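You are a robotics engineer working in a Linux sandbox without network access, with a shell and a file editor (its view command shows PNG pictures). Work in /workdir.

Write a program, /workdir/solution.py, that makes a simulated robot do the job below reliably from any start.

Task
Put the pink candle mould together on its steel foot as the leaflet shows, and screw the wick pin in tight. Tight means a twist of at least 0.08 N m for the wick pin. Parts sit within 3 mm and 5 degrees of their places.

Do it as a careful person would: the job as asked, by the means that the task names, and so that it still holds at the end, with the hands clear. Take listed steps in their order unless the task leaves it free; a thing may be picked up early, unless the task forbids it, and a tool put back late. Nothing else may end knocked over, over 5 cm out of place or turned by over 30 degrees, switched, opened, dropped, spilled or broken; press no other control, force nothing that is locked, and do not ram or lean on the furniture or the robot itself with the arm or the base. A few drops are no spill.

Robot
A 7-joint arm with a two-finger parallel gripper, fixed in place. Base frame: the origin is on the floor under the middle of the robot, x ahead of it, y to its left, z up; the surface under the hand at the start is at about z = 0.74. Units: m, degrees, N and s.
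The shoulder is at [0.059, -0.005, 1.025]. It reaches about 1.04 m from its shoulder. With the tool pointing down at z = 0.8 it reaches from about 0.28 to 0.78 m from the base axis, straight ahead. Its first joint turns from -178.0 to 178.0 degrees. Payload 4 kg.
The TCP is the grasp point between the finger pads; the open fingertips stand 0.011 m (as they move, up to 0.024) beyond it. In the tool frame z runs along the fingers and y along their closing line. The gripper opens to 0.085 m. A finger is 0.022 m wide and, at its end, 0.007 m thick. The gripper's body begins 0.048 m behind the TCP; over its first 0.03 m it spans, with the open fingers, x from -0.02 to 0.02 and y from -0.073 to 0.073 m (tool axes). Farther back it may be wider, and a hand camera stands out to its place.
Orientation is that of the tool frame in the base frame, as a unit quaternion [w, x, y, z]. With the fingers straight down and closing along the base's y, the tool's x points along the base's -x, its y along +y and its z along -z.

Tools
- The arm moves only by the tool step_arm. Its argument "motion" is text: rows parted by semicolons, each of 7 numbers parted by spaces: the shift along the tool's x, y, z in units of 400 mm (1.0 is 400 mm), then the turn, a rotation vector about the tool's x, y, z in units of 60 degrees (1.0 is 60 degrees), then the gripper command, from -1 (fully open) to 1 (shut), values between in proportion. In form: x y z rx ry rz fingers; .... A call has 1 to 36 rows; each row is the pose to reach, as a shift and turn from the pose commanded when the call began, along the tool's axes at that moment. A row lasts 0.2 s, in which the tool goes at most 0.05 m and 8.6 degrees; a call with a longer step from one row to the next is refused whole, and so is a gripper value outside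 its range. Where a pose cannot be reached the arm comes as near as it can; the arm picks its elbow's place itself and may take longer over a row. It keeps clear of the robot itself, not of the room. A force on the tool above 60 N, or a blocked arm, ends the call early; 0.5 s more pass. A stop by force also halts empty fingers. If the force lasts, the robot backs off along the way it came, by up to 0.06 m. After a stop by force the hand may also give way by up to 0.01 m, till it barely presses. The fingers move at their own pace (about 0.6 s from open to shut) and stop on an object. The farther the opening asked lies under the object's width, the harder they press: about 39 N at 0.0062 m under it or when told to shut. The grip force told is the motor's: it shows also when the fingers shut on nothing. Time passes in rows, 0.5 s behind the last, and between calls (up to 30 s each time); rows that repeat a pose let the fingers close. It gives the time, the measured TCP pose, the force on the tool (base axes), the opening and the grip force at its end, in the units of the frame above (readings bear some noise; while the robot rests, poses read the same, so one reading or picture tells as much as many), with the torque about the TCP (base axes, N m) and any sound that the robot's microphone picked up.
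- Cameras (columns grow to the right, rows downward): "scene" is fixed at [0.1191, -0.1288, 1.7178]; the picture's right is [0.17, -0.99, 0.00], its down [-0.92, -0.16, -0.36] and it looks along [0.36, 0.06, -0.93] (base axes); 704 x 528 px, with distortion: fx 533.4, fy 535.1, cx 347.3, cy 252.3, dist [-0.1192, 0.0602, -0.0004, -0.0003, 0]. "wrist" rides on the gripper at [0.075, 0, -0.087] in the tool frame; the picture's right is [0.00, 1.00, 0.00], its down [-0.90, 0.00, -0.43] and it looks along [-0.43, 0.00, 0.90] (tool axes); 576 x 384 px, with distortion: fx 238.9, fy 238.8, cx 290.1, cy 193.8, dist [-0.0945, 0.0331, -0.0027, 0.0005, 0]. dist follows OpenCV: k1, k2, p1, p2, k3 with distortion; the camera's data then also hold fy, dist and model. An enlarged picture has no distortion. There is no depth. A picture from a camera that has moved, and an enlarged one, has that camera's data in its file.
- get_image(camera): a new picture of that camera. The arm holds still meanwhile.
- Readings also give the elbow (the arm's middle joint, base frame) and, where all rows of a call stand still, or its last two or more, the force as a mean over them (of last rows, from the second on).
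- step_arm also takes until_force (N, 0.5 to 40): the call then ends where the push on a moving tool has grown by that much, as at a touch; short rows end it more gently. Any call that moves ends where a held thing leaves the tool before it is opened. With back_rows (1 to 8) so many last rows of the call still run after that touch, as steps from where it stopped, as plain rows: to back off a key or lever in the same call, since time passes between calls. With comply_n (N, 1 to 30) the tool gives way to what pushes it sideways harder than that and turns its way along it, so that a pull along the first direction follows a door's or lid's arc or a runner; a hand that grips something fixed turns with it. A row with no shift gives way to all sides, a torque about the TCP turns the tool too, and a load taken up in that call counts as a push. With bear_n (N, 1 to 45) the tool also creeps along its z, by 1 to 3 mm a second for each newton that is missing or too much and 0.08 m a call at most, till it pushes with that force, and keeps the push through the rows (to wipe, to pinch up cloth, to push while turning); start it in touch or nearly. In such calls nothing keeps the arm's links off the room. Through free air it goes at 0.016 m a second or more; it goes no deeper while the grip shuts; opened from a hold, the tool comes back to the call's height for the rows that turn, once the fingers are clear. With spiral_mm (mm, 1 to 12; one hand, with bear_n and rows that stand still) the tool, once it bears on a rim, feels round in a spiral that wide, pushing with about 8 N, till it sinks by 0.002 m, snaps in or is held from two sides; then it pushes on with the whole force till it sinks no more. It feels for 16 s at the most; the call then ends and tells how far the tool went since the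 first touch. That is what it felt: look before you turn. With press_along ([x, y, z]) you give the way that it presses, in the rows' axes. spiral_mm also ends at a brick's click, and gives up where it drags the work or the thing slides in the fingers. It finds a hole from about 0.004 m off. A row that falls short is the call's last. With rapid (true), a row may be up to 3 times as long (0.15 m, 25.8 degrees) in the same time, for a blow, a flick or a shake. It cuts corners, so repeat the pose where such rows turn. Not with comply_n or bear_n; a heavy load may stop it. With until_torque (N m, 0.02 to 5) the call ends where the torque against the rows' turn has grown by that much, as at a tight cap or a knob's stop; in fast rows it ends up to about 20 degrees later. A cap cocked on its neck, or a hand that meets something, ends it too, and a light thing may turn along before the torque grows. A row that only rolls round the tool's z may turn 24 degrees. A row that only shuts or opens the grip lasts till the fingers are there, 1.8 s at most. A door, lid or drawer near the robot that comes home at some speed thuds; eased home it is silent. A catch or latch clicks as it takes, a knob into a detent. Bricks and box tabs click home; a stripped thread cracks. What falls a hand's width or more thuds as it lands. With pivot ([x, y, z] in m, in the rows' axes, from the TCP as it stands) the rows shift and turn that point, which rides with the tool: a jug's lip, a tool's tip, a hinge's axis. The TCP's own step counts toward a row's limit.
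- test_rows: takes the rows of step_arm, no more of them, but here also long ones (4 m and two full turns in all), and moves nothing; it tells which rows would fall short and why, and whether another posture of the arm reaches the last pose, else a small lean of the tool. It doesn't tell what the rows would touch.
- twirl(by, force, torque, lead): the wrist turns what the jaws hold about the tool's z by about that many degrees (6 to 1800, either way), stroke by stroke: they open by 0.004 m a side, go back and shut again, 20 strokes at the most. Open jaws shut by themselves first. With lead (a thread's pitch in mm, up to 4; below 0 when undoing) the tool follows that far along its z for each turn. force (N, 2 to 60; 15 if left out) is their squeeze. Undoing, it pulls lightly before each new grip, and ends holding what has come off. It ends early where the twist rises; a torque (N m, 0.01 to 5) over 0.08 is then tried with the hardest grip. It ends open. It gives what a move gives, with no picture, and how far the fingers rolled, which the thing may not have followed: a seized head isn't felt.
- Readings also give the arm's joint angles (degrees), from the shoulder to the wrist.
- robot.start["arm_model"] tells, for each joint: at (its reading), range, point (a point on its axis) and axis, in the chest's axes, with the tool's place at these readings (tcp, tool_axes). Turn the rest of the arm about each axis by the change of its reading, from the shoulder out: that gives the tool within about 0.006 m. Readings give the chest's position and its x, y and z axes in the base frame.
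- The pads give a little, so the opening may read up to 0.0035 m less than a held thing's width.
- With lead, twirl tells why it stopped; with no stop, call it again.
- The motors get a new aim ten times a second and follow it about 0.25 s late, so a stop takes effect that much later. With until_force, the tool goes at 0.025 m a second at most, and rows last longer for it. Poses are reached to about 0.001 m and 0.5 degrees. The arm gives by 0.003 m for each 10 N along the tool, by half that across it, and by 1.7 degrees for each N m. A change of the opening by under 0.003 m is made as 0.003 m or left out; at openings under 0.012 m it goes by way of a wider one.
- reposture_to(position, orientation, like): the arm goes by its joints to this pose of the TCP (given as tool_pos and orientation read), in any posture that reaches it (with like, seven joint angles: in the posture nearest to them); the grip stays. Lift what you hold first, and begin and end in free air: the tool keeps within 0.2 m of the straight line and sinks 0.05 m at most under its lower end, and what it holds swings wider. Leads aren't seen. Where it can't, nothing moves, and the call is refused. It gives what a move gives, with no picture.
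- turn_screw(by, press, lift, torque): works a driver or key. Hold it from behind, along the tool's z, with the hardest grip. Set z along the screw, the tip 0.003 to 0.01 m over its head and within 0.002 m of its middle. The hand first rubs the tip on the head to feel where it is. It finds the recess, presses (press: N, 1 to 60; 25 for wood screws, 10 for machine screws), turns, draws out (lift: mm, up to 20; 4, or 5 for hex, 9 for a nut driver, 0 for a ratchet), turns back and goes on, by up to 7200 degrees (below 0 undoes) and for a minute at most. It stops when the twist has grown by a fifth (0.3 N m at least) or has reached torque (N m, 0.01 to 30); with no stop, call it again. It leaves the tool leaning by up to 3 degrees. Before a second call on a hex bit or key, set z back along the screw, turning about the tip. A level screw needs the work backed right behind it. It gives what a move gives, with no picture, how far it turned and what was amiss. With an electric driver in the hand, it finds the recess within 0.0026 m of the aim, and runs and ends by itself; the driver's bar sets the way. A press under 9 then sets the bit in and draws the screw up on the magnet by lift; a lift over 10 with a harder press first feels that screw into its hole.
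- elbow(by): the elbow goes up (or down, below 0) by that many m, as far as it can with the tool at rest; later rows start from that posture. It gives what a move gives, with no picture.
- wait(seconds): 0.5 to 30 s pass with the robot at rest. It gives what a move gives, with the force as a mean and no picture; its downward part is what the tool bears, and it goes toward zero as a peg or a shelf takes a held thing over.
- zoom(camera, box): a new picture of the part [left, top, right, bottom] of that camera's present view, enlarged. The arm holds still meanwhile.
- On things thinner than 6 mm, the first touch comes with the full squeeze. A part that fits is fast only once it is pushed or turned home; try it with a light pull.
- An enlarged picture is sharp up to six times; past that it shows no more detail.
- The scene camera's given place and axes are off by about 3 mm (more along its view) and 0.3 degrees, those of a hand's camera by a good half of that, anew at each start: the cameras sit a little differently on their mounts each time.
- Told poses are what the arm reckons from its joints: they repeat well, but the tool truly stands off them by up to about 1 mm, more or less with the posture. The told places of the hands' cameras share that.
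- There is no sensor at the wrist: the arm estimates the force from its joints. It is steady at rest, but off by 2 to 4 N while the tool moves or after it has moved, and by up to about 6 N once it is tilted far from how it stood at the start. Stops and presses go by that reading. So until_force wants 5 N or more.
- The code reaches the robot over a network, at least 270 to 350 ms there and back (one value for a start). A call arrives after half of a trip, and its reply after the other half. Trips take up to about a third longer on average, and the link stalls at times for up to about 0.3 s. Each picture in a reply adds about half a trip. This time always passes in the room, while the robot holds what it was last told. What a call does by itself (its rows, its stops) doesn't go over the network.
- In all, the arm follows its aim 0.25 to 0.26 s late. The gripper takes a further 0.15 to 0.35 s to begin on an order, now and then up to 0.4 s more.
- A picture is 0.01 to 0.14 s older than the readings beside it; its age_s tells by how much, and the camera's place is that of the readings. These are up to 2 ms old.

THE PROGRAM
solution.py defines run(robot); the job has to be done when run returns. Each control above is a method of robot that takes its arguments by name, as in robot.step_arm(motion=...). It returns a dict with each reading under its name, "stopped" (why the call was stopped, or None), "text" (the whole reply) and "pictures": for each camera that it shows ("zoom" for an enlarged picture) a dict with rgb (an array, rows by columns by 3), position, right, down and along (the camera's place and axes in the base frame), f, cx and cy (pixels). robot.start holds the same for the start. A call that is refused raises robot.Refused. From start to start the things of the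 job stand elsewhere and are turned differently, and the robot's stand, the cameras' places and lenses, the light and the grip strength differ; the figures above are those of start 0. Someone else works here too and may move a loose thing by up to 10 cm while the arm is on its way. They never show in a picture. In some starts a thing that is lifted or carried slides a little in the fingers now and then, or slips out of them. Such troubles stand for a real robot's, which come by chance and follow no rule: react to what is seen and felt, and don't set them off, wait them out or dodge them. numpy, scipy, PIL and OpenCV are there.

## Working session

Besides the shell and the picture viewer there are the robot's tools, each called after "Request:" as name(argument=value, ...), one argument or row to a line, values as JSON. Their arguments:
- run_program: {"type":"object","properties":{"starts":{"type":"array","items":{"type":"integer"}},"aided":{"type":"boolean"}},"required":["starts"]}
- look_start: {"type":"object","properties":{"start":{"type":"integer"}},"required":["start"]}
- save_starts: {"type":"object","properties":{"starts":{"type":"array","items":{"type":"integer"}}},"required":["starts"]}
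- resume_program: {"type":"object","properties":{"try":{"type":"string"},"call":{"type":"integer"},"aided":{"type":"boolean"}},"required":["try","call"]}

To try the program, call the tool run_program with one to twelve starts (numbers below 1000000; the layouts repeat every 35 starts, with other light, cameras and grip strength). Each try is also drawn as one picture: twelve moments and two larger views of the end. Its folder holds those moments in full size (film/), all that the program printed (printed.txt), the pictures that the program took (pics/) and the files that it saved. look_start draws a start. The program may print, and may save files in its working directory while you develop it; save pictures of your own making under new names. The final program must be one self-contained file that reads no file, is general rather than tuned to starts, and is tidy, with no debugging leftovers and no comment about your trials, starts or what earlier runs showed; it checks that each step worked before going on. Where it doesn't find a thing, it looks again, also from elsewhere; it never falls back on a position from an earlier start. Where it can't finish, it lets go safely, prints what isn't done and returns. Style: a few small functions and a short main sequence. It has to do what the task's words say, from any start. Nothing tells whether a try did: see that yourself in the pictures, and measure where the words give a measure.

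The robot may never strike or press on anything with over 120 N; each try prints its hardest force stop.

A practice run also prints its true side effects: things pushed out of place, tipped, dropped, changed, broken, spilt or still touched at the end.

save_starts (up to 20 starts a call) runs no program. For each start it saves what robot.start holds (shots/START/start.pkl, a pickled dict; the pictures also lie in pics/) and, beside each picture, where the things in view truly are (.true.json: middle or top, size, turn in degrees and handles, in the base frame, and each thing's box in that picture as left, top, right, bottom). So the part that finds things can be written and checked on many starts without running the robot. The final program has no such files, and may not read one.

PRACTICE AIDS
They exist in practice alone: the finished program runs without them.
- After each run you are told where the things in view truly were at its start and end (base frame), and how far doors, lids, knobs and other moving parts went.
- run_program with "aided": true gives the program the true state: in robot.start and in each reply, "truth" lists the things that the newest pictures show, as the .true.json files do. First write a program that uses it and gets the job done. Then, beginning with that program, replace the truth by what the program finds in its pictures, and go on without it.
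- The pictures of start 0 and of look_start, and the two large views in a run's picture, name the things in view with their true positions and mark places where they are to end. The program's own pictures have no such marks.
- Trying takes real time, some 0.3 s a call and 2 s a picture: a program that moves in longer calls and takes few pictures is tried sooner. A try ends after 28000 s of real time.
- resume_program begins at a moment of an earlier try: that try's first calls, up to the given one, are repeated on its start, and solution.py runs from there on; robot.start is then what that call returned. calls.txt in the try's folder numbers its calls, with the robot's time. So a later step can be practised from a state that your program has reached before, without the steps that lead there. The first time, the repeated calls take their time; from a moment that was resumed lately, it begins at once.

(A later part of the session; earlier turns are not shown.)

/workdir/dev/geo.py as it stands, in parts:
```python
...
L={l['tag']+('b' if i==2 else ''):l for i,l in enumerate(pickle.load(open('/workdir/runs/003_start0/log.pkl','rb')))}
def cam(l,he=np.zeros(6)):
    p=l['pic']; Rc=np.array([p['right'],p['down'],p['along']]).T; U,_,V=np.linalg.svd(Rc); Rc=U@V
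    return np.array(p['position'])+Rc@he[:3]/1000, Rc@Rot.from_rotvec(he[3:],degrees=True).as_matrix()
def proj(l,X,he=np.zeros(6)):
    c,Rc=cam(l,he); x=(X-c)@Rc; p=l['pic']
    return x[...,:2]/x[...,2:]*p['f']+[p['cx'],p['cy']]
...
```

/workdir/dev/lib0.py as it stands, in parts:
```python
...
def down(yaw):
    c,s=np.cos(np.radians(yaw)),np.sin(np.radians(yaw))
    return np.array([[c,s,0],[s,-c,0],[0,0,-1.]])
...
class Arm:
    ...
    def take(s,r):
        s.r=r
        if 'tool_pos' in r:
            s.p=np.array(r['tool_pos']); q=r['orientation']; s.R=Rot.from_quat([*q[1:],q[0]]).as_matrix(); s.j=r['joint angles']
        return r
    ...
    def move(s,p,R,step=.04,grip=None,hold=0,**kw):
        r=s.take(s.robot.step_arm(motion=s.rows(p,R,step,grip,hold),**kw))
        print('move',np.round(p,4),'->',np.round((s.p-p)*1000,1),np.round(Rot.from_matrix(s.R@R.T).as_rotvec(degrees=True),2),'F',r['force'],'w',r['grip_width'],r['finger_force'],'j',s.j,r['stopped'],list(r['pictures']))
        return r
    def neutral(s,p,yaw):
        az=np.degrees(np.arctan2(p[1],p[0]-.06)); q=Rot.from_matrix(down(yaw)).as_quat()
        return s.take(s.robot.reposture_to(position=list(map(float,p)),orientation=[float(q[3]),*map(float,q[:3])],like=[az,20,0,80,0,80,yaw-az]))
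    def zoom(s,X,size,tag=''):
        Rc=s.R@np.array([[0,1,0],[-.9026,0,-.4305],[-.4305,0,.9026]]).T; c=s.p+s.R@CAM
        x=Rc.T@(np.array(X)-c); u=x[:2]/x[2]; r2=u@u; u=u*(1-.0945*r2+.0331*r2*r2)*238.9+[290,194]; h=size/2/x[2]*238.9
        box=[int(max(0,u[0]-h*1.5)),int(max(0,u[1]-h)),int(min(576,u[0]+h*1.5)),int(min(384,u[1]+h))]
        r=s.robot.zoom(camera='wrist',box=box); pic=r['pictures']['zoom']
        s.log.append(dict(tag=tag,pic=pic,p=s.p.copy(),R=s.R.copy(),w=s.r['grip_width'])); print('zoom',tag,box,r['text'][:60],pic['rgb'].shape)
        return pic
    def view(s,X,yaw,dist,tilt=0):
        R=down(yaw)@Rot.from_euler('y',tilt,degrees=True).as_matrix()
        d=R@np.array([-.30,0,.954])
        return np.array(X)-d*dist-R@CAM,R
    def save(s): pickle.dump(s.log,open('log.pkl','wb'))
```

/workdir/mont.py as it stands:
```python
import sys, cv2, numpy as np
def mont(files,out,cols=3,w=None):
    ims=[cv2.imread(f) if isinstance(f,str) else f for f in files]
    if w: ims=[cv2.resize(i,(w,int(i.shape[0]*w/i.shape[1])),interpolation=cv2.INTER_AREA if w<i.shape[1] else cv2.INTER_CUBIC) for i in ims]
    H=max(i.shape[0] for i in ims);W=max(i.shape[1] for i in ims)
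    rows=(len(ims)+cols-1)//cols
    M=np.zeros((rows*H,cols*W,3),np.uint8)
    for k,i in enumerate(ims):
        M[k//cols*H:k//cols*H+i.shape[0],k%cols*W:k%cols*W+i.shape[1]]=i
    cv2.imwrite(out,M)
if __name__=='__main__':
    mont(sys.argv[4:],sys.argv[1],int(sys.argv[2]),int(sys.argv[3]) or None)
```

View /tmp/b.png

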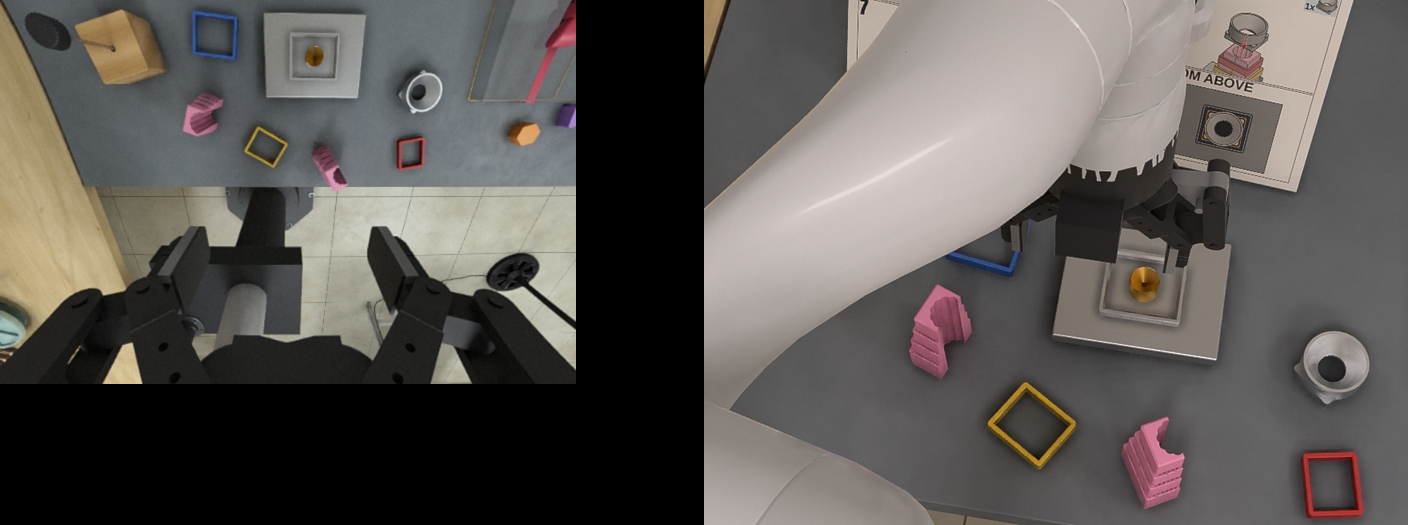

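```bash
cd /workdir; cat > dev/ba.py <<'E'
from geo import *
def seg(a,b,n=8,m=.12):
    a,b=np.array(a,float),np.array(b,float); t=np.linspace(m,1-m,n)[:,None]
    return np.hstack([a+(b-a)*t,np.tile((b-a)/np.linalg.norm(b-a),(n,1))])
def rect(a,b,z,n=8,m=.12,x0=None):
    x0=-a if x0 is None else x0
    c=[(x0,-b,z),(a,-b,z),(a,b,z),(x0,b,z)]
    return np.vstack([seg(c[i],c[i+1 if i<3 else 0],n,m) for i in range(4 if x0==-a else 3)])
def circ(r,z,n=32):
    t=np.arange(n)*2*np.pi/n
    return np.c_[r*np.cos(t),r*np.sin(t),0*t+z,-np.sin(t),np.cos(t),0*t]
def hidden(P,c,boxes):
    h=np.zeros(len(P),bool); d=c-P; d/=np.linalg.norm(d,axis=1)[:,None]
    for b in boxes:
        if len(b)==6:
            lo,hi=np.array(b[::2])+.15,np.array(b[1::2])-.15
            t0,t1=(lo-P)/d,(hi-P)/d
            a,e=np.minimum(t0,t1).max(1),np.maximum(t0,t1).min(1)
            h|=(e>np.maximum(a,0))
        else:
            r,z0,z1=b
            for z in np.linspace(z0+.1,z1-.1,8):
                t=(z-P[:,2])/d[:,2]; h|=(t>0)&(np.linalg.norm(P[:,:2]+d[:,:2]*t[:,None],axis=1)<r-.15)
    return h
def world(E,pose):
    R=Rot.from_euler('z',pose[3],degrees=True).as_matrix()
    return (E[:,:3]@R.T+pose[:3])/1000,E[:,3:]@R.T,R
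def match(l,u,n,rng):
    if 'im' not in l: l['im']=cv2.GaussianBlur(np.sqrt(l['pic']['rgb'].astype(np.float32)/255),(0,0),.7)
    s=np.arange(-rng-1,rng+1.01,.25); t=np.c_[-n[:,1],n[:,0]]
    pr=0
    for k in(-2,-1,0,1,2):
        q=(u+k*t)[:,None]+s[None,:,None]*n[:,None]
        pr=pr+cv2.remap(l['im'],q[...,0].astype(np.float32),q[...,1].astype(np.float32),cv2.INTER_LINEAR,borderMode=cv2.BORDER_REPLICATE)/5
    g=np.linalg.norm(pr[:,4:]-pr[:,:-4],axis=2); s=s[2:-2]
    pk=np.zeros_like(g,bool); pk[:,1:-1]=(g[:,1:-1]>=g[:,:-2])&(g[:,1:-1]>g[:,2:])&(g[:,1:-1]>.012)
    sc=np.where(pk,g**.5*np.exp(-(s/rng)**2),0); i=sc.argmax(1)
    H,W=l['im'].shape[:2]
    return s[i],(sc.max(1)>0)&(u[:,0]>3)&(u[:,0]<W-3)&(u[:,1]>3)&(u[:,1]<H-3)
def ba(items,x0,free,rngs,draw=None):
    x=dict(x0)
    for rng in rngs:
        obs=[]
        for tags,fn in items:
            E,boxes,pose=fn(x); P,T,R=world(E,pose)
            for t in tags:
                l=L[t]; he=hev(x,t); u=proj(l,P,he); d=proj(l,P+T*1e-4,he)-u; d/=np.linalg.norm(d,axis=1)[:,None]; n=np.c_[-d[:,1],d[:,0]]
                c=R.T@(cam(l,he)[0]*1000-pose[:3]); vis=~hidden(E[:,:3],c,boxes)
                s,ok=match(l,u,n,rng); ok&=vis
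                obs.append((t,fn,ok,u+s[:,None]*n,n,vis))
        def res(v,split=False):
            y=dict(x); y.update(zip(free,v)); out=[]; cache={}
            for t,fn,ok,q,n,vis in obs:
                if fn not in cache: E,_,pose=fn(y); cache[fn]=world(E,pose)[0]
                out.append((((proj(L[t],cache[fn],hev(y,t))-q)*n).sum(1))[ok])
            if split: return out
            return np.concatenate(out+[[(y[k]-x0[k])*.05 for k in free]]+[[y[k]*(4 if k[-1] in '012' else 20) for k in free if k.startswith('d_')]])
        r=least_squares(res,[x[k] for k in free],loss='cauchy',f_scale=max(.4,rng/4),max_nfev=15); x.update(zip(free,r.x))
    print({k:round(float(x[k]),2) for k in free if not k.startswith('d_')})
    ims=[]
    for (t,fn,ok,q,n,vis),e in zip(obs,res(r.x,True)):
        print(t,ok.sum(),vis.sum(),'med',np.median(abs(e)).round(2),np.round([x.get(f'd_{t}{i}',0) for i in range(6)],2))
        im=cv2.resize(L[t]['pic']['rgb'][...,::-1],None,fx=2,fy=2,interpolation=cv2.INTER_CUBIC)
        E,_,pose=fn(x); u=proj(L[t],world(E,pose)[0],hev(x,t))
        for a,o,v in zip(u,ok,vis):
            if v: cv2.circle(im,tuple(np.round((a*2+.5)*8).astype(int)),10,(0,255,0) if o else (0,0,255),-1,cv2.LINE_AA,3)
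        ims.append(im)
    return x,ims
def hev(x,t): return np.array([x.get(f'he{i}',0)+x.get(f'd_{t}{i}',0) for i in range(6)])
def foot(x):
    E=np.vstack([rect(70-x['fe'],55-x['fe'],x['fz'],14,.05),circ(x['br'],x['bz'])])
    return E,[],np.array([x['fx'],x['fy'],740,x['fyaw']])
def red(x):
    a,b,w,h=x['ra'],x['rb'],x['rw'],12
    E=np.vstack([rect(a,b,h-.3),rect(a-w,b-w,h),rect(a,b,0.3),rect(a-w,b-w,x['rc'])])
    return E,[(a-w,a,-b,b,0,h-.3),(-a,w-a,-b,b,0,h-.3),(-a,a,b-w,b,0,h-.3),(-a,a,-b,w-b,0,h-.3)],np.array([x['rx'],x['ry'],740,x['ryaw']])
def half(x):
    E=[];B=[];z0=0
    for i in range(4):
        a,b,z1=x[f'a{i}'],x[f'b{i}'],x[f'z{i}']; c=x['c3'] if i==3 else x['c0']
        E+=[rect(a,b,z1-c,6,.15,0)]+[seg((0,s*b,z0),(0,s*b,z1),5,.2) for s in(-1,1)]+[seg((a-x['cv'],s*b,z0),(a-x['cv'],s*b,z1),5,.2) for s in(-1,1)]
        B.append((0,a,-b,b,z0,z1-c)); z0=z1
    B.append((0,a-c,c-b,b-c,0,z1))
    E+=[rect(a-c,b-c,z1,6,.15,0),rect(x['a0'],x['b0'],0,6,.15,0)]+[seg((0,s*15,0),(0,s*25,0),3,.2) for s in(-1,1)]
    return np.vstack(E),B,np.array([x['hx'],x['hy'],740,x['hyaw']])
def funnel(x):
    a,b,h=x['ua'],x['ub'],x['uh']
    E=np.vstack([circ(27,28),circ(x['ui'],28),circ(x['ur'],x['uz'])]+[seg((s*a,t*(b-3),z),(s*a,t*(b-10),z),4) for s in(-1,1) for t in(-1,1) for z in(h,0)]+[seg((s*(a-3),t*b,z),(s*(a-9),t*b,z),4) for s in(-1,1) for t in(-1,1) for z in(h,0)])
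    B=[(-a,a,-b,b,0,h),(27,h,28)]
    E[64:96,2]=x['uz']
    return E,B,np.array([x['ux'],x['uy'],740,x['uyaw']])
if __name__=='__main__':
    x=dict(fe=.3,fz=14,br=12,bz=34,fx=558,fy=-135,fyaw=-90,ra=26,rb=22,rw=4,rc=0,rx=415,ry=-310,ryaw=11,
      hx=400+14.5*.5,hy=-163-14.5*.866,hyaw=120,c3=1.5,c0=.7,cv=.7,ua=25.5,ub=21.5,uh=10,ui=24.5,ur=11,uz=12,ux=514,uy=-301,uyaw=-43)
    for i in range(4): x.update({f'a{i}':29-2.5*i,f'b{i}':25-2.5*i,f'z{i}':[30,50,70,92][i]})
    for i in range(6): x[f'he{i}']=0
    T=lambda p:[t for t in L if t.startswith(p)]
    he=[f'he{i}' for i in range(6)]
    x,ims=ba([(T('foot'),foot),(T('red'),red)],x,['fx','fy','fyaw','fz','br','rx','ry','ryaw']+he,[12,8,5,3,2])
    x,ims2=ba([(T('half'),half)],x,['hx','hy','hyaw','z0','z1','z2'],[10,8,5,3])
    x,ims3=ba([(T('funnel'),funnel)],x,['ux','uy','uyaw','ua','ub','uh','ui'],[10,8,5,3])
    pickle.dump(x,open('/tmp/x.pkl','wb'))
    mont([i[:,250:900] for i in [ims[0],ims[3],ims[6],ims2[1],ims2[3],ims2[5],ims3[1],ims3[2],ims2[2]]],'/tmp/a.png',3,600)
E
cd dev; python3 ba.py
```

```text
{'fx': 559.07, 'fy': -135.23, 'fyaw': -90.76, 'fz': 14.54, 'br': 11.84, 'rx': 415.81, 'ry': -310.47, 'ryaw': 10.32, 'he0': 2.63, 'he1': 0.06, 'he2': -3.26, 'he3': -0.06, 'he4': -0.45, 'he5': 0.55}
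foot0 86 88 med 0.23 [0 0 0 0 0 0]
foot-90 58 88 med 0.38 [0 0 0 0 0 0]
foot0b 87 88 med 0.29 [0 0 0 0 0 0]
foot90 70 88 med 0.25 [0 0 0 0 0 0]
foot150 76 88 med 0.41 [0 0 0 0 0 0]
red11_0 96 96 med 0.88 [0 0 0 0 0 0]
red11_-25 90 94 med 0.65 [0 0 0 0 0 0]
red101_0 87 96 med 0.58 [0 0 0 0 0 0]
{'hx': 407.49, 'hy': -175.73, 'hyaw': 118.8, 'z0': 29.83, 'z1': 51.61, 'z2': 69.91}
half120_0 106 106 med 0.72 [0 0 0 0 0 0]
half120_-25 133 134 med 0.64 [0 0 0 0 0 0]
half30_0 118 118 med 0.89 [0 0 0 0 0 0]
half30_-25 111 112 med 0.92 [0 0 0 0 0 0]
half-60_0 107 118 med 0.76 [0 0 0 0 0 0]
half-60_-25 107 109 med 0.45 [0 0 0 0 0 0]
half-150_-20 118 118 med 0.56 [0 0 0 0 0 0]
{'ux': 514.61, 'uy': -301.56, 'uyaw': -43.45, 'ua': 25.1, 'ub': 21.21, 'uh': 10.14, 'ui': 24.44}
funnel-133_0 84 88 med 0.65 [0 0 0 0 0 0]
funnel-133_-25 83 88 med 1.81 [0 0 0 0 0 0]
funnel-43_0 85 88 med 0.36 [0 0 0 0 0 0]
funnel47_0 87 88 med 1.14 [0 0 0 0 0 0]
funnel47_-25 88 88 med 0.38 [0 0 0 0 0 0]
```

View /tmp/a.png

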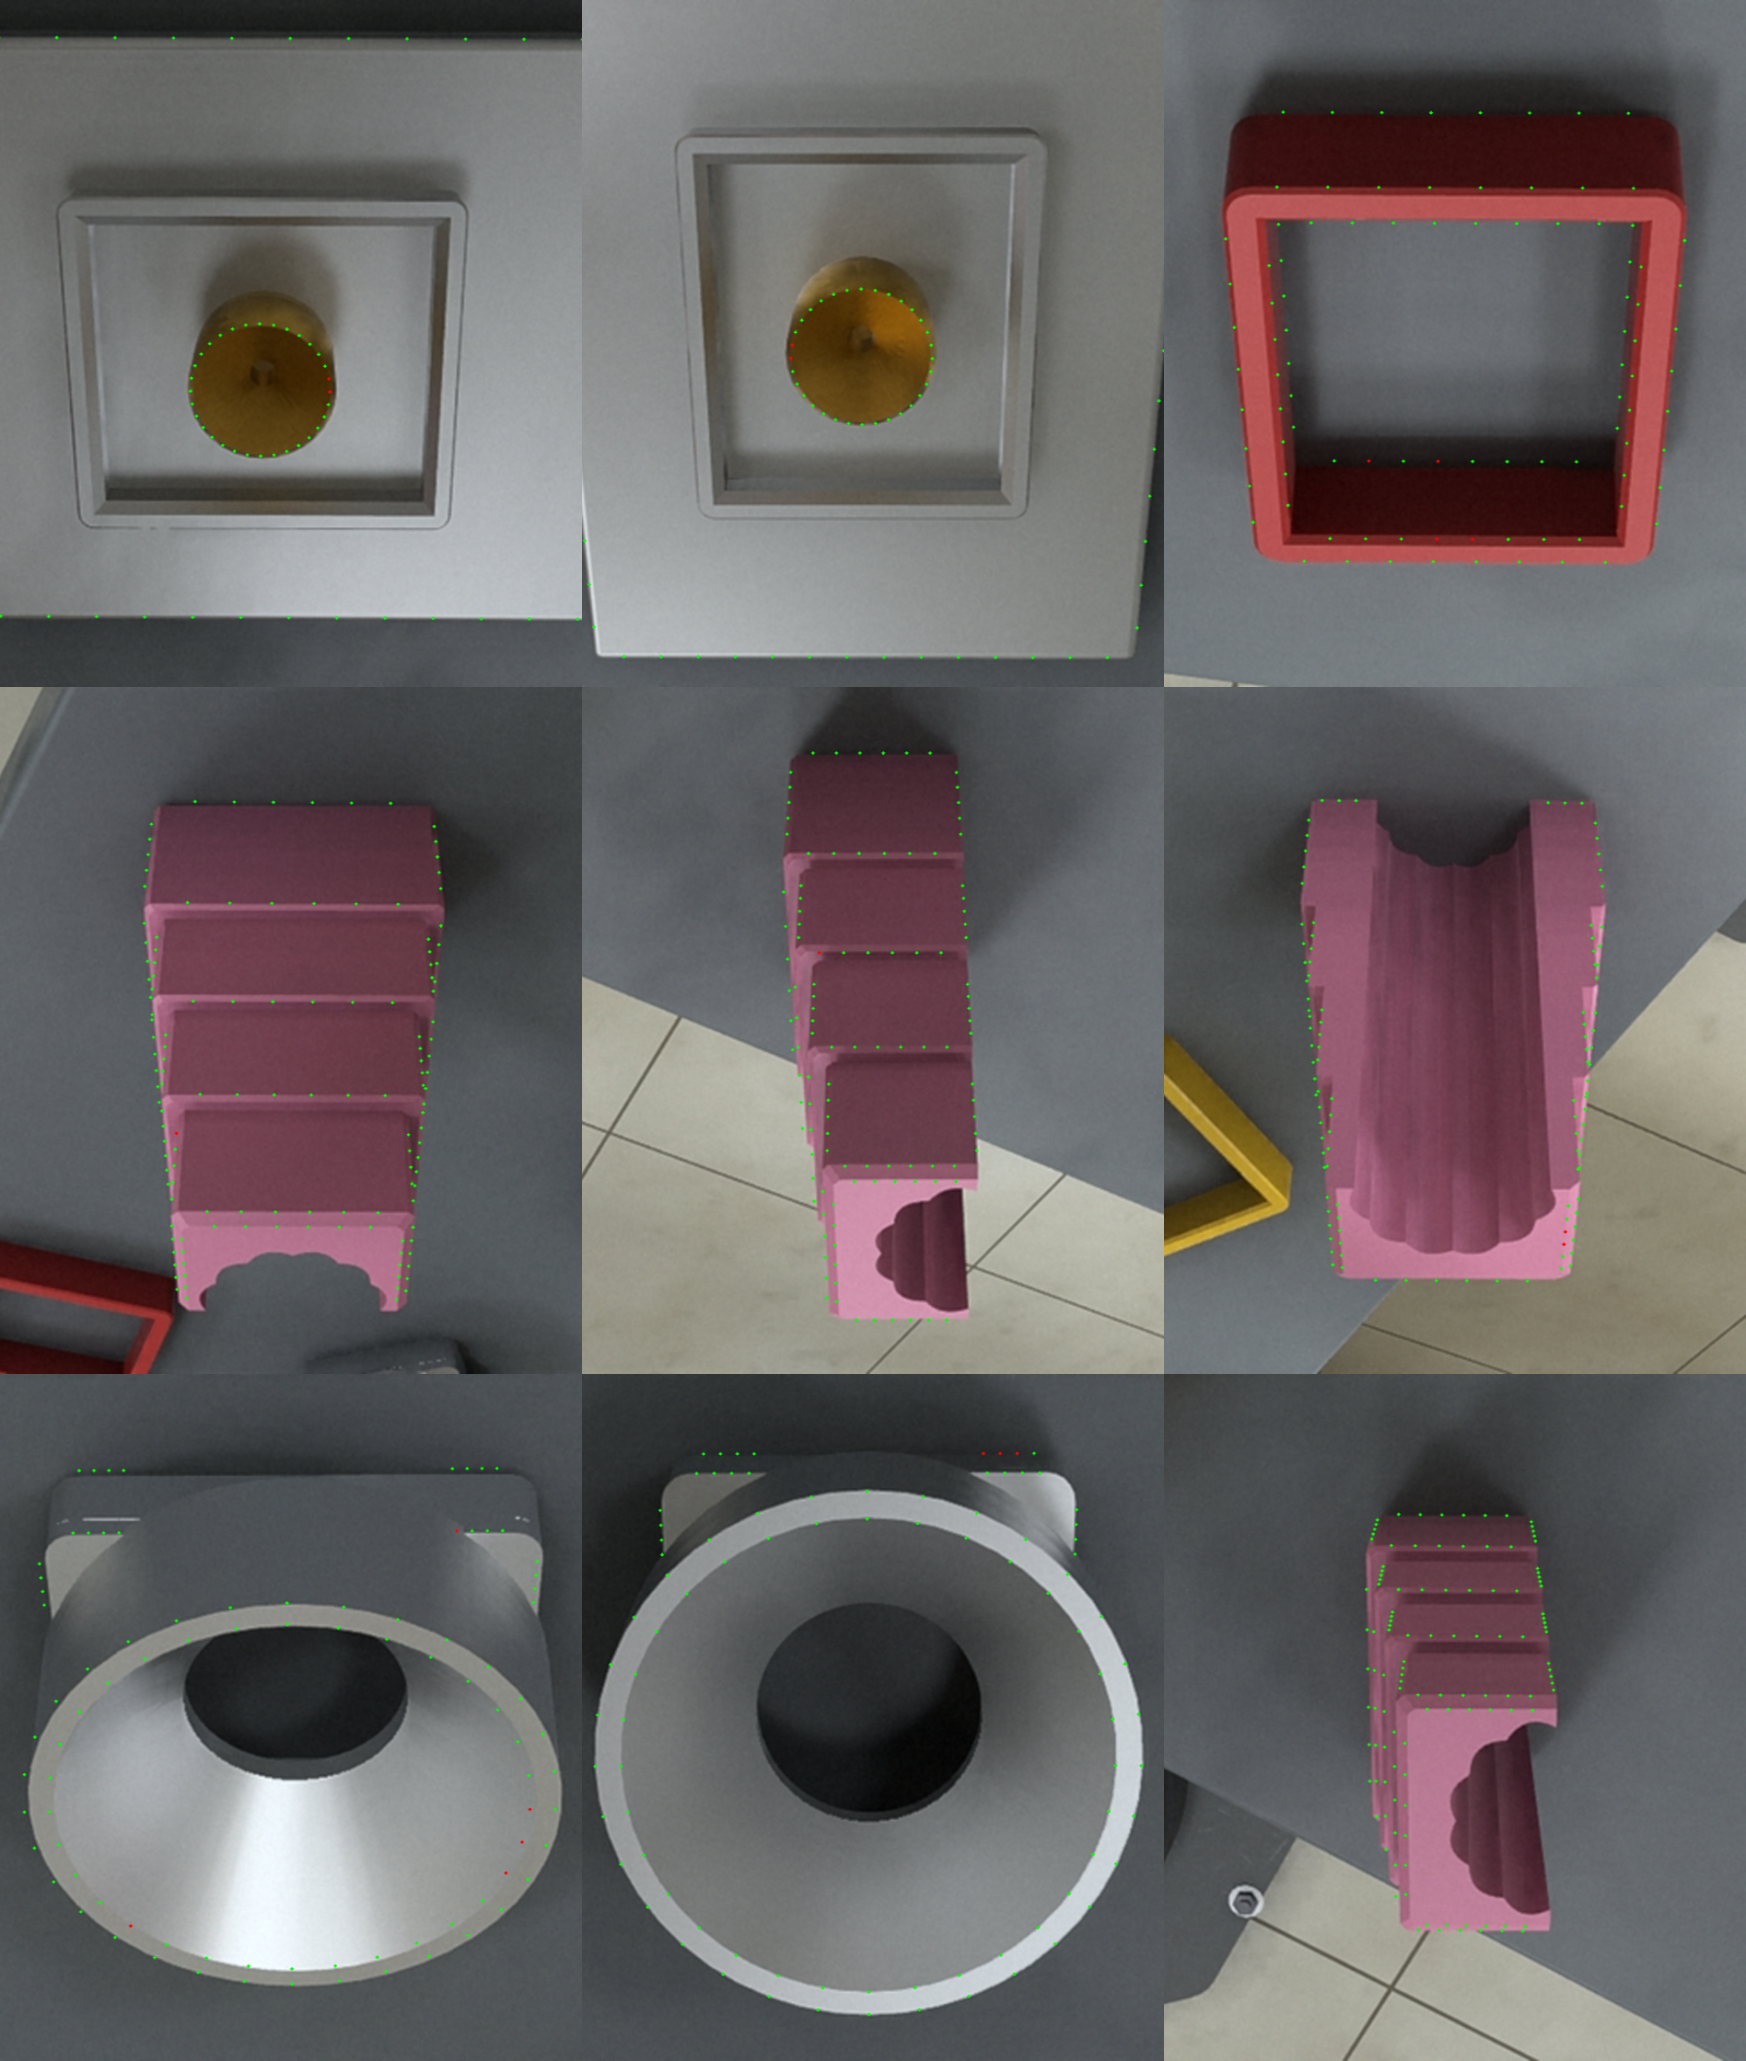

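```bash
cd /workdir; cat dev/lib0.py > solution.py; cat >> solution.py <<'E'
def run(robot):
    a=Arm(robot); T={}
    for t in robot.start['truth']: T.setdefault(t['name'],t)
    a.neutral([.45,-.1,1.05],0)
    F=[.558,-.135,.755]
    p,R=a.view(F,0,.24); a.move(p,R)
    for k in range(4):
        r=robot.wait(seconds=.5); print('wait',r['t'],np.round((r['tool_pos']-p)*1000,1),r['orientation'],r['force'])
        if k%2==0:
            pic=robot.get_image(camera='wrist')['pictures']['wrist']; print(pic['position'],pic['along'])
    a.take(r)
    for hold in (0,2,4):
        for dz in (.01,0):
            a.move(p+[0,dz,dz],R,hold=hold); r=robot.wait(seconds=1); print('  wait',np.round((r['tool_pos']-a.p)*1000,1),r['orientation'],a.r['orientation']); a.take(r)
    def mv(p,R,**k):
        a.move(p,R,**k); a.take(robot.wait(seconds=1))
    def pads(tag):
        a.zoom(a.p+a.R@[0,0,-.005],.075,'pads'+tag)
        for s in (-1,1): a.zoom(a.p+a.R@[0,s*a.r['grip_width']/2,-.005],.04,f'pad{s}'+tag)
    pads('open')
    for g in (-.3,.4,1):
        mv(a.p,a.R,grip=g); pads(str(g))
    mv(a.p,a.R,grip=-1)
    for yaw,tilt in ((0,0),(90,0),(90,-25),(0,-25),(-90,-20)):
        mv(*a.view(F,yaw,.18,tilt)); a.zoom(F,.075,f'foot{yaw}_{tilt}')
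    mv([.5,-.1,.92],down(0))
    for n,yaws in (('red',(11,-79)),('yellow',(59,-31)),('blue',(-8,-98))):
        H=T[n+' mould band']['centre']
        mv([H[0],H[1],.93],down(yaws[0]))
        for yaw,tilt in ((yaws[0],0),(yaws[0],-20),(yaws[1],0)):
            mv(*a.view(H,yaw,.20,tilt)); a.zoom(H,.07,f'{n}{yaw}_{tilt}')
        mv(a.p+[0,0,.06],a.R)
    a.move([.45,-.05,1.0],down(0))
    H=np.array(T['wick pin']['centre'])+[0,0,.063]
    for yaw,tilt in ((0,0),(100,0),(100,-35)):
        mv(*a.view(H,yaw,.17,tilt)); a.zoom(H,.04,f'knob{yaw}_{tilt}')
    a.move([.5,-.1,1.05],down(0))
    for k,R in enumerate((down(0)@Rot.from_euler('x',-75,degrees=True).as_matrix(),)):
        mv([.5,-.25,1.05],R)
        a.log.append(dict(tag='side',pic=robot.zoom(camera='scene',box=[200,130,500,355])['pictures']['zoom'],p=a.p,R=a.R))
        mv(a.p,R@Rot.from_euler('z',90,degrees=True).as_matrix())
        a.log.append(dict(tag='side2',pic=robot.zoom(camera='scene',box=[200,130,500,355])['pictures']['zoom'],p=a.p,R=a.R))
    a.save()
E
```

```text
(no output)
```

Request:
run_program(
  starts=[0],
  aided=true,
)

```text
start 0: the program ran to its end; ended at 175 s after 113 calls; force stops 0; side effects: none; picture: runs/004_start0/film.png
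truly, at the start (base frame, m): pink mould half middle [0.4, -0.163, 0.786], turned 120.0 degrees; pink mould half middle [0.482, 0.026, 0.786], turned 70.0 degrees; blue mould band middle [0.587, 0.006, 0.746], turned 82.0 degrees; yellow mould band middle [0.425, -0.062, 0.746], turned 59.0 degrees; red mould band middle [0.415, -0.31, 0.746], turned 11.0 degrees; mould funnel middle [0.514, -0.301, 0.754], turned -43.0 degrees; wick pin middle [0.57, 0.128, 0.82], turned 14.0 degrees; pin stand middle [0.569, 0.129, 0.767], turned -76.0 degrees
truly, at the end (base frame, m): pink mould half middle [0.4, -0.163, 0.786], turned 120.0 degrees; pink mould half middle [0.482, 0.026, 0.786], turned 70.0 degrees; blue mould band middle [0.587, 0.006, 0.746], turned 82.0 degrees; yellow mould band middle [0.425, -0.062, 0.746], turned 59.0 degrees; red mould band middle [0.415, -0.31, 0.746], turned 11.0 degrees; mould funnel middle [0.514, -0.301, 0.754], turned -43.0 degrees; wick pin middle [0.57, 0.128, 0.82], turned 14.0 degrees; steel mould foot middle [0.558, -0.135, 0.757], turned -90.0 degrees; clear ribboned lid middle [0.61, -0.462, 0.767], turned 1.0 degrees; orange hexagon wax melt middle [0.453, -0.5, 0.751], turned -73.0 degrees; leaflet middle [0.793, -0.055, 0.873], turned -95.0 degrees; purple triangle wax melt middle [0.486, -0.568, 0.751], turned -50.0 degrees
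 0.02 -0.36 -0.14] F [1.4, -0.4, 1.0] w 0.0852 0.0 j [0.0, 16.5, 11.0, 115.3, -3.9, 48.5, -18.0] None []
move [0.587 0.006 0.93 ] -> [1.2 0.2 0. ] [-0.11  0.12 -0.14] F [0.9, -0.1, -0.8] w 0.0852 0.0 j [3.0, 35.1, 4.3, 79.3, -2.6, 65.8, -6.5] None []
move [0.5721 0.0081 0.8498] -> [-0.2 -0.5  0.3] [-0.09  0.35  0.32] F [0.3, -0.1, 1.6] w 0.0852 0.0 j [3.1, 38.9, 3.8, 88.7, -2.9, 52.8, -6.1] None []
zoom blue-8_0 [225, 116, 352, 201] 4.46 times; it has an f, cx and cy of its own (384, 576, 3)
move [0.6082 0.003  0.8487] -> [0.8 0.8 0.2] [-0.06 -0.37 -0.14] F [1.8, -1.5, 2.1] w 0.0852 0.0 j [0.2, 57.8, 3.3, 52.2, -4.8, 89.5, -5.2] None []
zoom blue-8_-20 [227, 119, 353, 203] 4.51 times; it has an f, cx and cy of its own (384, 576, 3)
move [0.5891 0.0209 0.8498] -> [-0.3 -0.9  0.7] [ 0.16 -0.01 -0.19] F [0.8, 0.4, 1.6] w 0.0852 0.0 j [17.2, 42.3, 26.2, 85.8, -21.0, 56.8, -83.6] None []
zoom blue-98_0 [226, 118, 352, 202] 4.51 times; it has an f, cx and cy of its own (384, 576, 3)
move [0.5889 0.0203 0.9103] -> [-0.1  0.4  0.2] [ 0.08 -0.09 -0.  ] F [1.6, -0.9, 0.0] w 0.0852 0.0 j [18.0, 37.9, 27.7, 81.6, -18.6, 65.0, -85.4] None []
move [ 0.45 -0.05  1.  ] -> [0.  0.1 0.3] [ 0.11 -0.23  0.23] F [0.2, 0.1, 0.1] w 0.0852 0.1 j [-1.0, 14.0, 8.3, 99.1, -2.3, 66.8, 10.1] None []
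move [0.546  0.128  0.9582] -> [ 0.9 -1.4 -0.9] [ 0.    0.11 -0.11] F [1.4, -0.2, 0.5] w 0.0852 0.0 j [16.8, 30.4, 3.8, 82.2, -2.1, 67.6, -12.8] None []
zoom knob0_0 [245, 133, 330, 190] 6.69 times; it has an f, cx and cy of its own (384, 576, 3)
move [0.5742 0.1044 0.9582] -> [ 0.2 -0.8  0.5] [ 0.22  0.26 -0.18] F [-0.5, 0.1, 1.6] w 0.0852 0.1 j [-0.6, 35.0, -20.4, 76.5, 11.9, 70.8, 79.6] None []
zoom knob100_0 [248, 131, 333, 188] 6.69 times; it has an f, cx and cy of its own (384, 576, 3)
move [0.5659 0.1511 0.9583] -> [-0.1 -0.   0.4] [-0.11 -0.07 -0.2 ] F [-0.5, 0.5, 1.7] w 0.0852 0.2 j [30.4, 43.3, -7.7, 69.6, 36.2, 86.5, 54.5] None []
zoom knob100_-35 [247, 131, 332, 188] 6.69 times; it has an f, cx and cy of its own (384, 576, 3)
move [ 0.5  -0.1   1.05] -> [ 1.1  1.  -1.3] [ 0.   -0.11  0.34] F [0.4, -1.2, 1.8] w 0.0852 0.1 j [-6.9, 19.8, 8.6, 81.8, -3.0, 78.5, 15.9] None []
move [ 0.5  -0.25  1.05] -> [-0.8  0.3  0.1] [ 0.11  0.36 -0.28] F [-1.4, 1.9, 2.4] w 0.0852 0.1 j [25.2, 36.8, 28.2, 105.5, 66.3, 68.5, -43.9] None []
move [ 0.4991 -0.2499  1.05  ] -> [-0.1  0.1 -0.5] [-0.12 -0.31  0.13] F [-1.1, 0.9, 1.7] w 0.0852 0.1 j [33.9, 39.9, 41.8, 106.6, 61.4, 60.4, -131.3] None []
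```

```bash
cd /workdir; R=runs/004_start0; head -36 $R/printed.txt | cut -c1-150; python3 - <<'E'
import pickle,cv2,numpy as np
from mont import mont
from scipy.spatial.transform import Rotation as Rot
L=pickle.load(open('runs/004_start0/log.pkl','rb'))
ims=[l['pic']['rgb'][...,::-1].copy() for l in L]
for i,l in zip(ims,L): 
    cv2.putText(i,l['tag'],(5,20),0,.6,(0,255,255),2)
for l in L[10:20]:
    p=l['pic']; Rc=np.array([p['right'],p['down'],p['along']]).T
    print(np.round(l['R'].T@(p['position']-l['p'])*1000,1), np.round((l['R'].T@Rc)[:,2],4))
mont(ims[:3]+ims[6:8]+[ims[9]]+ims[-5:-2],'/tmp/a.png',3); mont(ims[-2:],'/tmp/b.png',2)
E
```

```text
move [ 0.555 -0.135  0.897] -> [ 0.7  0.1 -0.1] [0.23 0.11 0.11] F [0.5, 0.1, 0.2] w 0.0852 0.0 j [-18.9, 35.8, -5.7, 85.1, 3.6, 59.5, 12.5] None []
wait 10.7 [-0.1 -0.2  0.3] [-0.002, 1.0, 0.0, 0.001] [0.3, 0.0, 0.3]
[ 0.6303 -0.1353  0.9852] [-0.429   0.0023 -0.9032]
wait 12.4 [-0.1 -0.2  0.2] [-0.002, 1.0, 0.001, 0.001] [0.3, 0.0, 0.3]
wait 13.7 [-0.1 -0.2  0.2] [-0.002, 1.0, 0.0, 0.001] [0.3, 0.1, 0.3]
[ 0.6303 -0.1353  0.9851] [-0.4292  0.0023 -0.9032]
wait 15.4 [-0.1 -0.1  0.2] [-0.002, 1.0, 0.001, 0.001] [0.2, 0.1, 0.4]
move [ 0.555 -0.125  0.907] -> [ 0.1  0.6 -0.3] [ 0.11 -0.11  0.11] F [0.8, -1.3, 1.4] w 0.0852 0.0 j [-17.8, 34.6, -5.7, 85.3, 3.6, 60.3, 11.4] None 
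  wait [0.1 0.2 0.1] [-0.002, 1.0, 0.001, 0.001] [-0.001, 1.0, 0.001, 0.001]
move [ 0.555 -0.135  0.897] -> [-0.3  0.1 -0.3] [-0.23 -0.11 -0.46] F [0.6, -1.0, 0.8] w 0.0852 0.0 j [-18.5, 35.4, -5.3, 85.8, 3.9, 58.8, 11.7] None 
  wait [ 0.1 -0.8  0.4] [0.002, 1.0, -0.004, 0.002] [0.002, 1.0, -0.004, 0.001]
move [ 0.555 -0.125  0.907] -> [0.4 0.5 0.1] [0.   0.34 0.23] F [0.8, -0.3, 1.9] w 0.0852 0.0 j [-17.7, 34.8, -5.6, 84.7, 3.7, 60.9, 11.4] None []
  wait [ 0.  -0.1  0.1] [0.0, 1.0, 0.001, -0.003] [0.0, 1.0, 0.002, -0.003]
move [ 0.555 -0.135  0.897] -> [-0.1  0.5 -0.2] [ 0.11 -0.23  0.23] F [0.7, 0.0, 1.2] w 0.0852 0.0 j [-19.8, 35.6, -7.2, 85.6, 4.7, 58.9, 11.7] None [
  wait [ 0.1 -0.1  0.2] [-0.001, 1.0, 0.001, 0.002] [-0.001, 1.0, 0.002, 0.002]
move [ 0.555 -0.125  0.907] -> [-0.2 -0.3  0. ] [0.11 0.23 0.23] F [0.7, -0.9, -0.6] w 0.0852 0.0 j [-18.7, 34.9, -7.2, 84.8, 4.7, 60.8, 10.7] None []
  wait [ 0.  -0.1  0. ] [-0.001, 1.0, 0.002, -0.002] [-0.001, 1.0, 0.002, -0.002]
move [ 0.555 -0.135  0.897] -> [0.1 0.4 0.1] [-0.23 -0.23 -0.11] F [-0.2, -0.6, 0.3] w 0.0852 0.1 j [-19.5, 35.5, -6.9, 85.6, 4.8, 58.9, 11.3] None []
  wait [ 0.   0.  -0.1] [0.002, 1.0, -0.001, 0.002] [0.002, 1.0, -0.001, 0.002]
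zoom padsopen [163, 181, 416, 350] 2.14 times; it has an f, cx and cy of its own (384, 576, 3)
zoom pad-1open [128, 220, 263, 310] 3.94 times; it has an f, cx and cy of its own (384, 576, 3)
zoom pad1open [316, 220, 451, 310] 3.95 times; it has an f, cx and cy of its own (384, 576, 3)
move [ 0.5551 -0.1346  0.897 ] -> [0. 0. 0.] [0. 0. 0.] F [-0.2, -0.6, 0.3] w 0.0552 0.1 j [-19.5, 35.5, -6.9, 85.6, 4.8, 58.9, 11.3] None []
zoom pads-0.3 [163, 181, 416, 350] 2.14 times; it has an f, cx and cy of its own (384, 576, 3)
zoom pad-1-0.3 [161, 220, 296, 310] 3.99 times; it has an f, cx and cy of its own (384, 576, 3)
zoom pad1-0.3 [283, 220, 418, 310] 4.01 times; it has an f, cx and cy of its own (384, 576, 3)
move [ 0.5551 -0.1345  0.897 ] -> [ 0.  -0.1  0.1] [0. 0. 0.] F [-0.2, -0.7, 0.3] w 0.0252 0.0 j [-19.5, 35.5, -6.9, 85.6, 4.8, 58.9, 11.3] None []
zoom pads0.4 [163, 181, 416, 350] 2.14 times; it has an f, cx and cy of its own (384, 576, 3)
zoom pad-10.4 [194, 221, 329, 311] 4.05 times; it has an f, cx and cy of its own (384, 576, 3)
zoom pad10.4 [250, 221, 385, 311] 4.06 times; it has an f, cx and cy of its own (384, 576, 3)
move [ 0.5551 -0.1346  0.8971] -> [0. 0. 0.] [0. 0. 0.] F [-0.1, -0.7, 0.3] w 0.0 29.0 j [-19.5, 35.5, -6.9, 85.6, 4.8, 58.9, 11.3] None []
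zoom pads1 [163, 181, 416, 350] 2.14 times; it has an f, cx and cy of its own (384, 576, 3)
zoom pad-11 [222, 221, 357, 311] 4.08 times; it has an f, cx and cy of its own (384, 576, 3)
zoom pad11 [222, 221, 357, 311] 4.08 times; it has an f, cx and cy of its own (384, 576, 3)
move [ 0.5551 -0.1346  0.897 ] -> [0.  0.  0.1] [0. 0. 0.] F [0.0, -0.7, 0.3] w 0.0852 0.0 j [-19.5, 35.5, -6.9, 85.6, 4.8, 58.9, 11.3] None []
move [ 0.537  -0.135   0.8397] -> [ 0.1 -0.4  0.3] [-0.11  0.   -0.11] F [1.2, 0.4, 2.2] w 0.0852 0.1 j [-20.0, 38.4, -6.4, 92.9, 5.4, 49.0, 11.3] Non
[ 75.6   0.3 -88. ] [-0.4303 -0.0016  0.9027]
[ 75.6   0.3 -88. ] [-0.4303 -0.0016  0.9027]
[ 75.5   0.  -87.6] [-4.304e-01 -4.000e-04  9.026e-01]
[ 74.8   0.6 -87.5] [-4.314e-01  3.000e-04  9.022e-01]
[ 74.7   0.8 -87.6] [-4.301e-01  6.000e-04  9.028e-01]
[ 75.3   0.1 -88. ] [-0.4292 -0.0016  0.9032]
[ 75.1  -0.4 -87.7] [-4.305e-01  1.000e-04  9.026e-01]
[ 75.4   0.2 -87.8] [-4.306e-01  2.000e-04  9.026e-01]
[ 75.3   0.3 -87.7] [-0.4302 -0.0019  0.9028]
[ 75.1  -0.5 -87.6] [-4.314e-01 -3.000e-04  9.021e-01]
```

View /tmp/a.png

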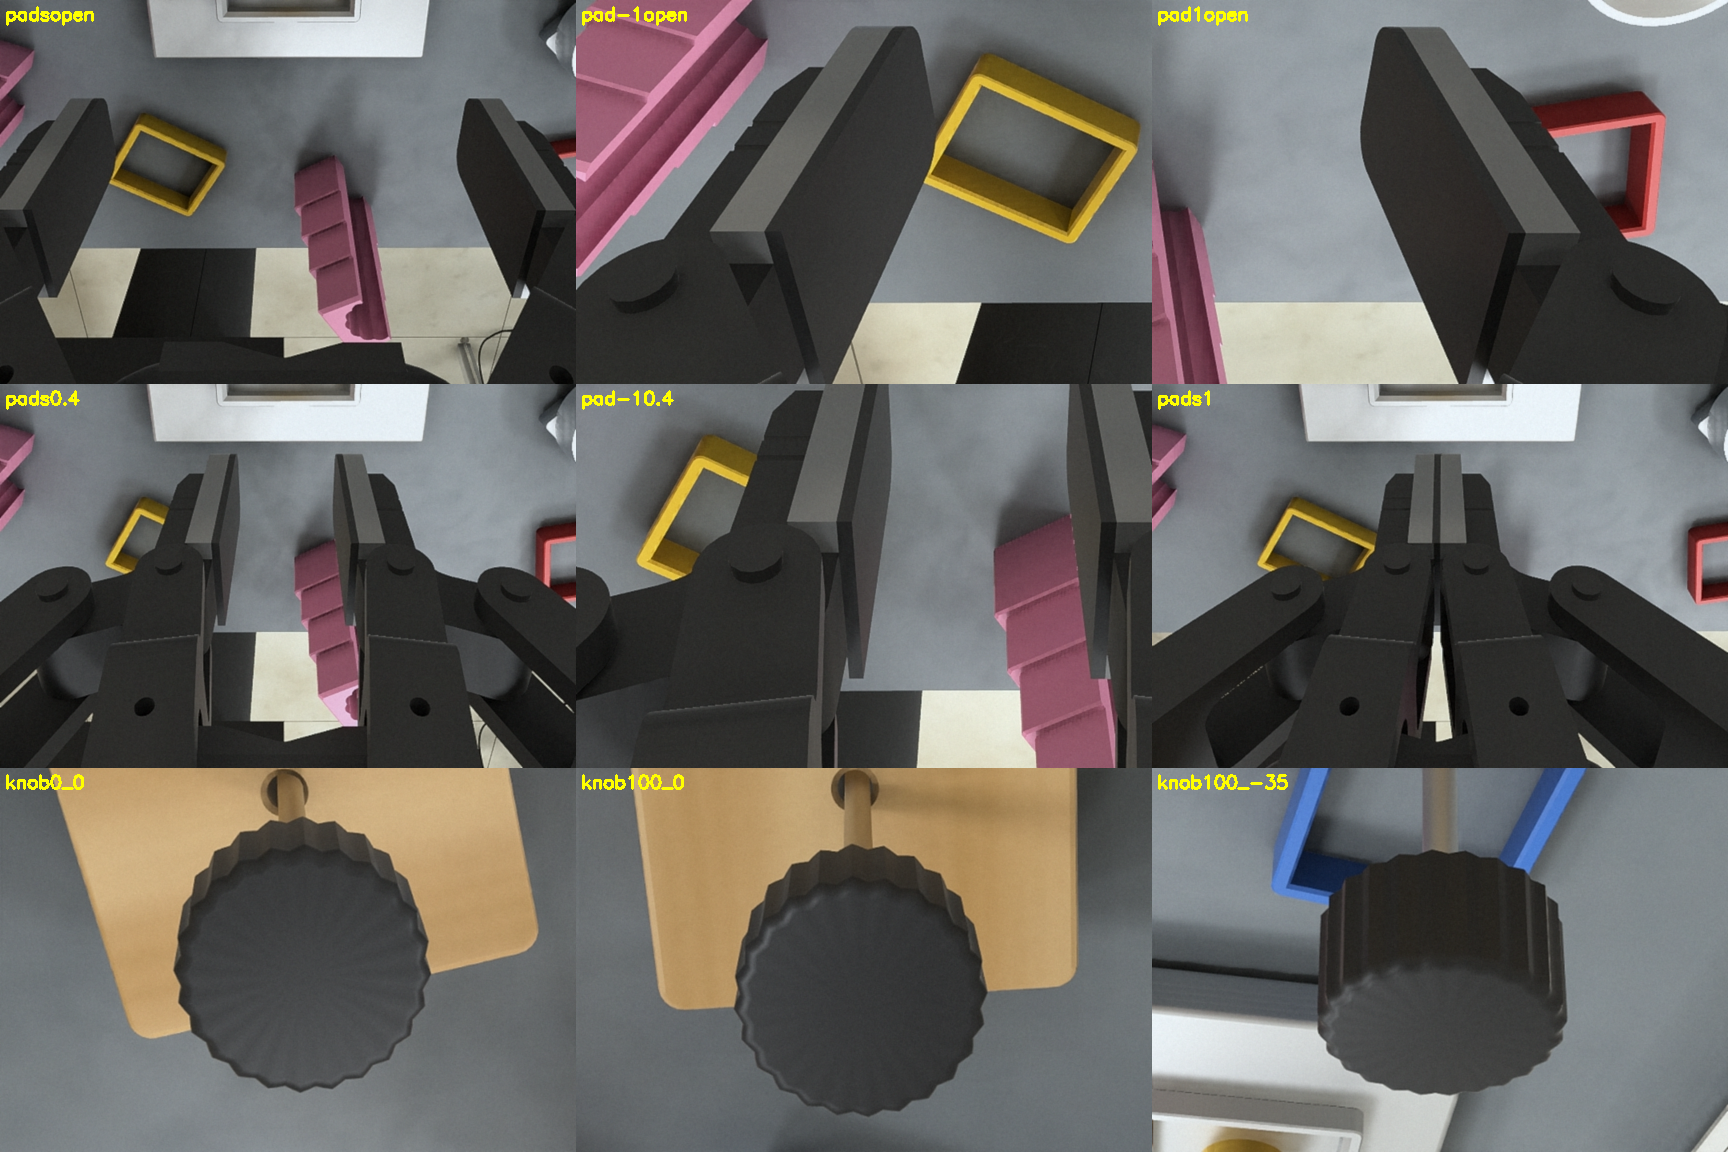

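View /tmp/b.png

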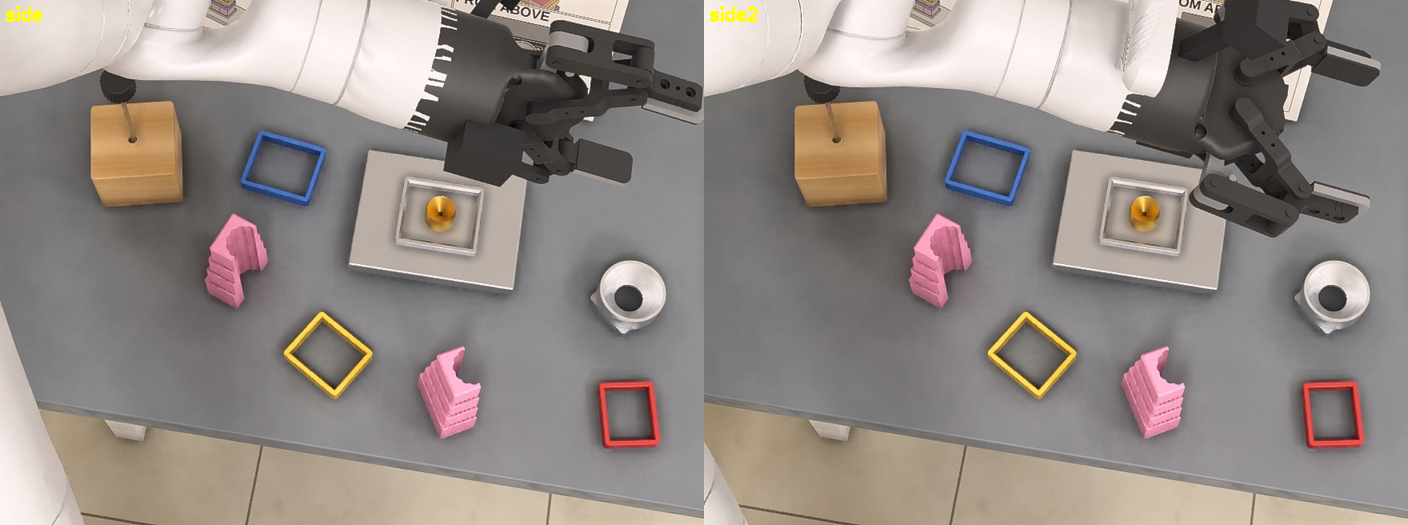

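```bash
cd /workdir; cat >> dev/geo.py <<'E'
for l in pickle.load(open('/workdir/runs/004_start0/log.pkl','rb')):
    L[l['tag'].replace('red','Red').replace('foot','Foot')]=l
E
cd dev; python3 - <<'E'
from geo import *
print(list(L))
mont([L[t]['pic']['rgb'][:,80:500,::-1] for t in ('Foot0_0','Foot90_-25','Foot0_-25','Red11_-20','yellow59_-20','blue-8_-20')],'/tmp/a.png',3,640)
E
```

```text
['foot0', 'foot-90', 'foot0b', 'foot90', 'foot150', 'half120_0', 'half120_-25', 'half30_0', 'half30_-25', 'half-60_0', 'half-60_-25', 'half-150_-20', 'funnel-133_0', 'funnel-133_-25', 'funnel-43_0', 'funnel47_0', 'funnel47_-25', 'red11_0', 'red11_-25', 'red101_0', 'pin100_0', 'pin140_-25', 'padsopen', 'pad-1open', 'pad1open', 'pads-0.3', 'pad-1-0.3', 'pad1-0.3', 'pads0.4', 'pad-10.4', 'pad10.4', 'pads1', 'pad-11', 'pad11', 'Foot0_0', 'Foot90_0', 'Foot90_-25', 'Foot0_-25', 'Foot-90_-20', 'Red11_0', 'Red11_-20', 'Red-79_0', 'yellow59_0', 'yellow59_-20', 'yellow-31_0', 'blue-8_0', 'blue-8_-20', 'blue-98_0', 'knob0_0', 'knob100_0', 'knob100_-35', 'side', 'side2']
```

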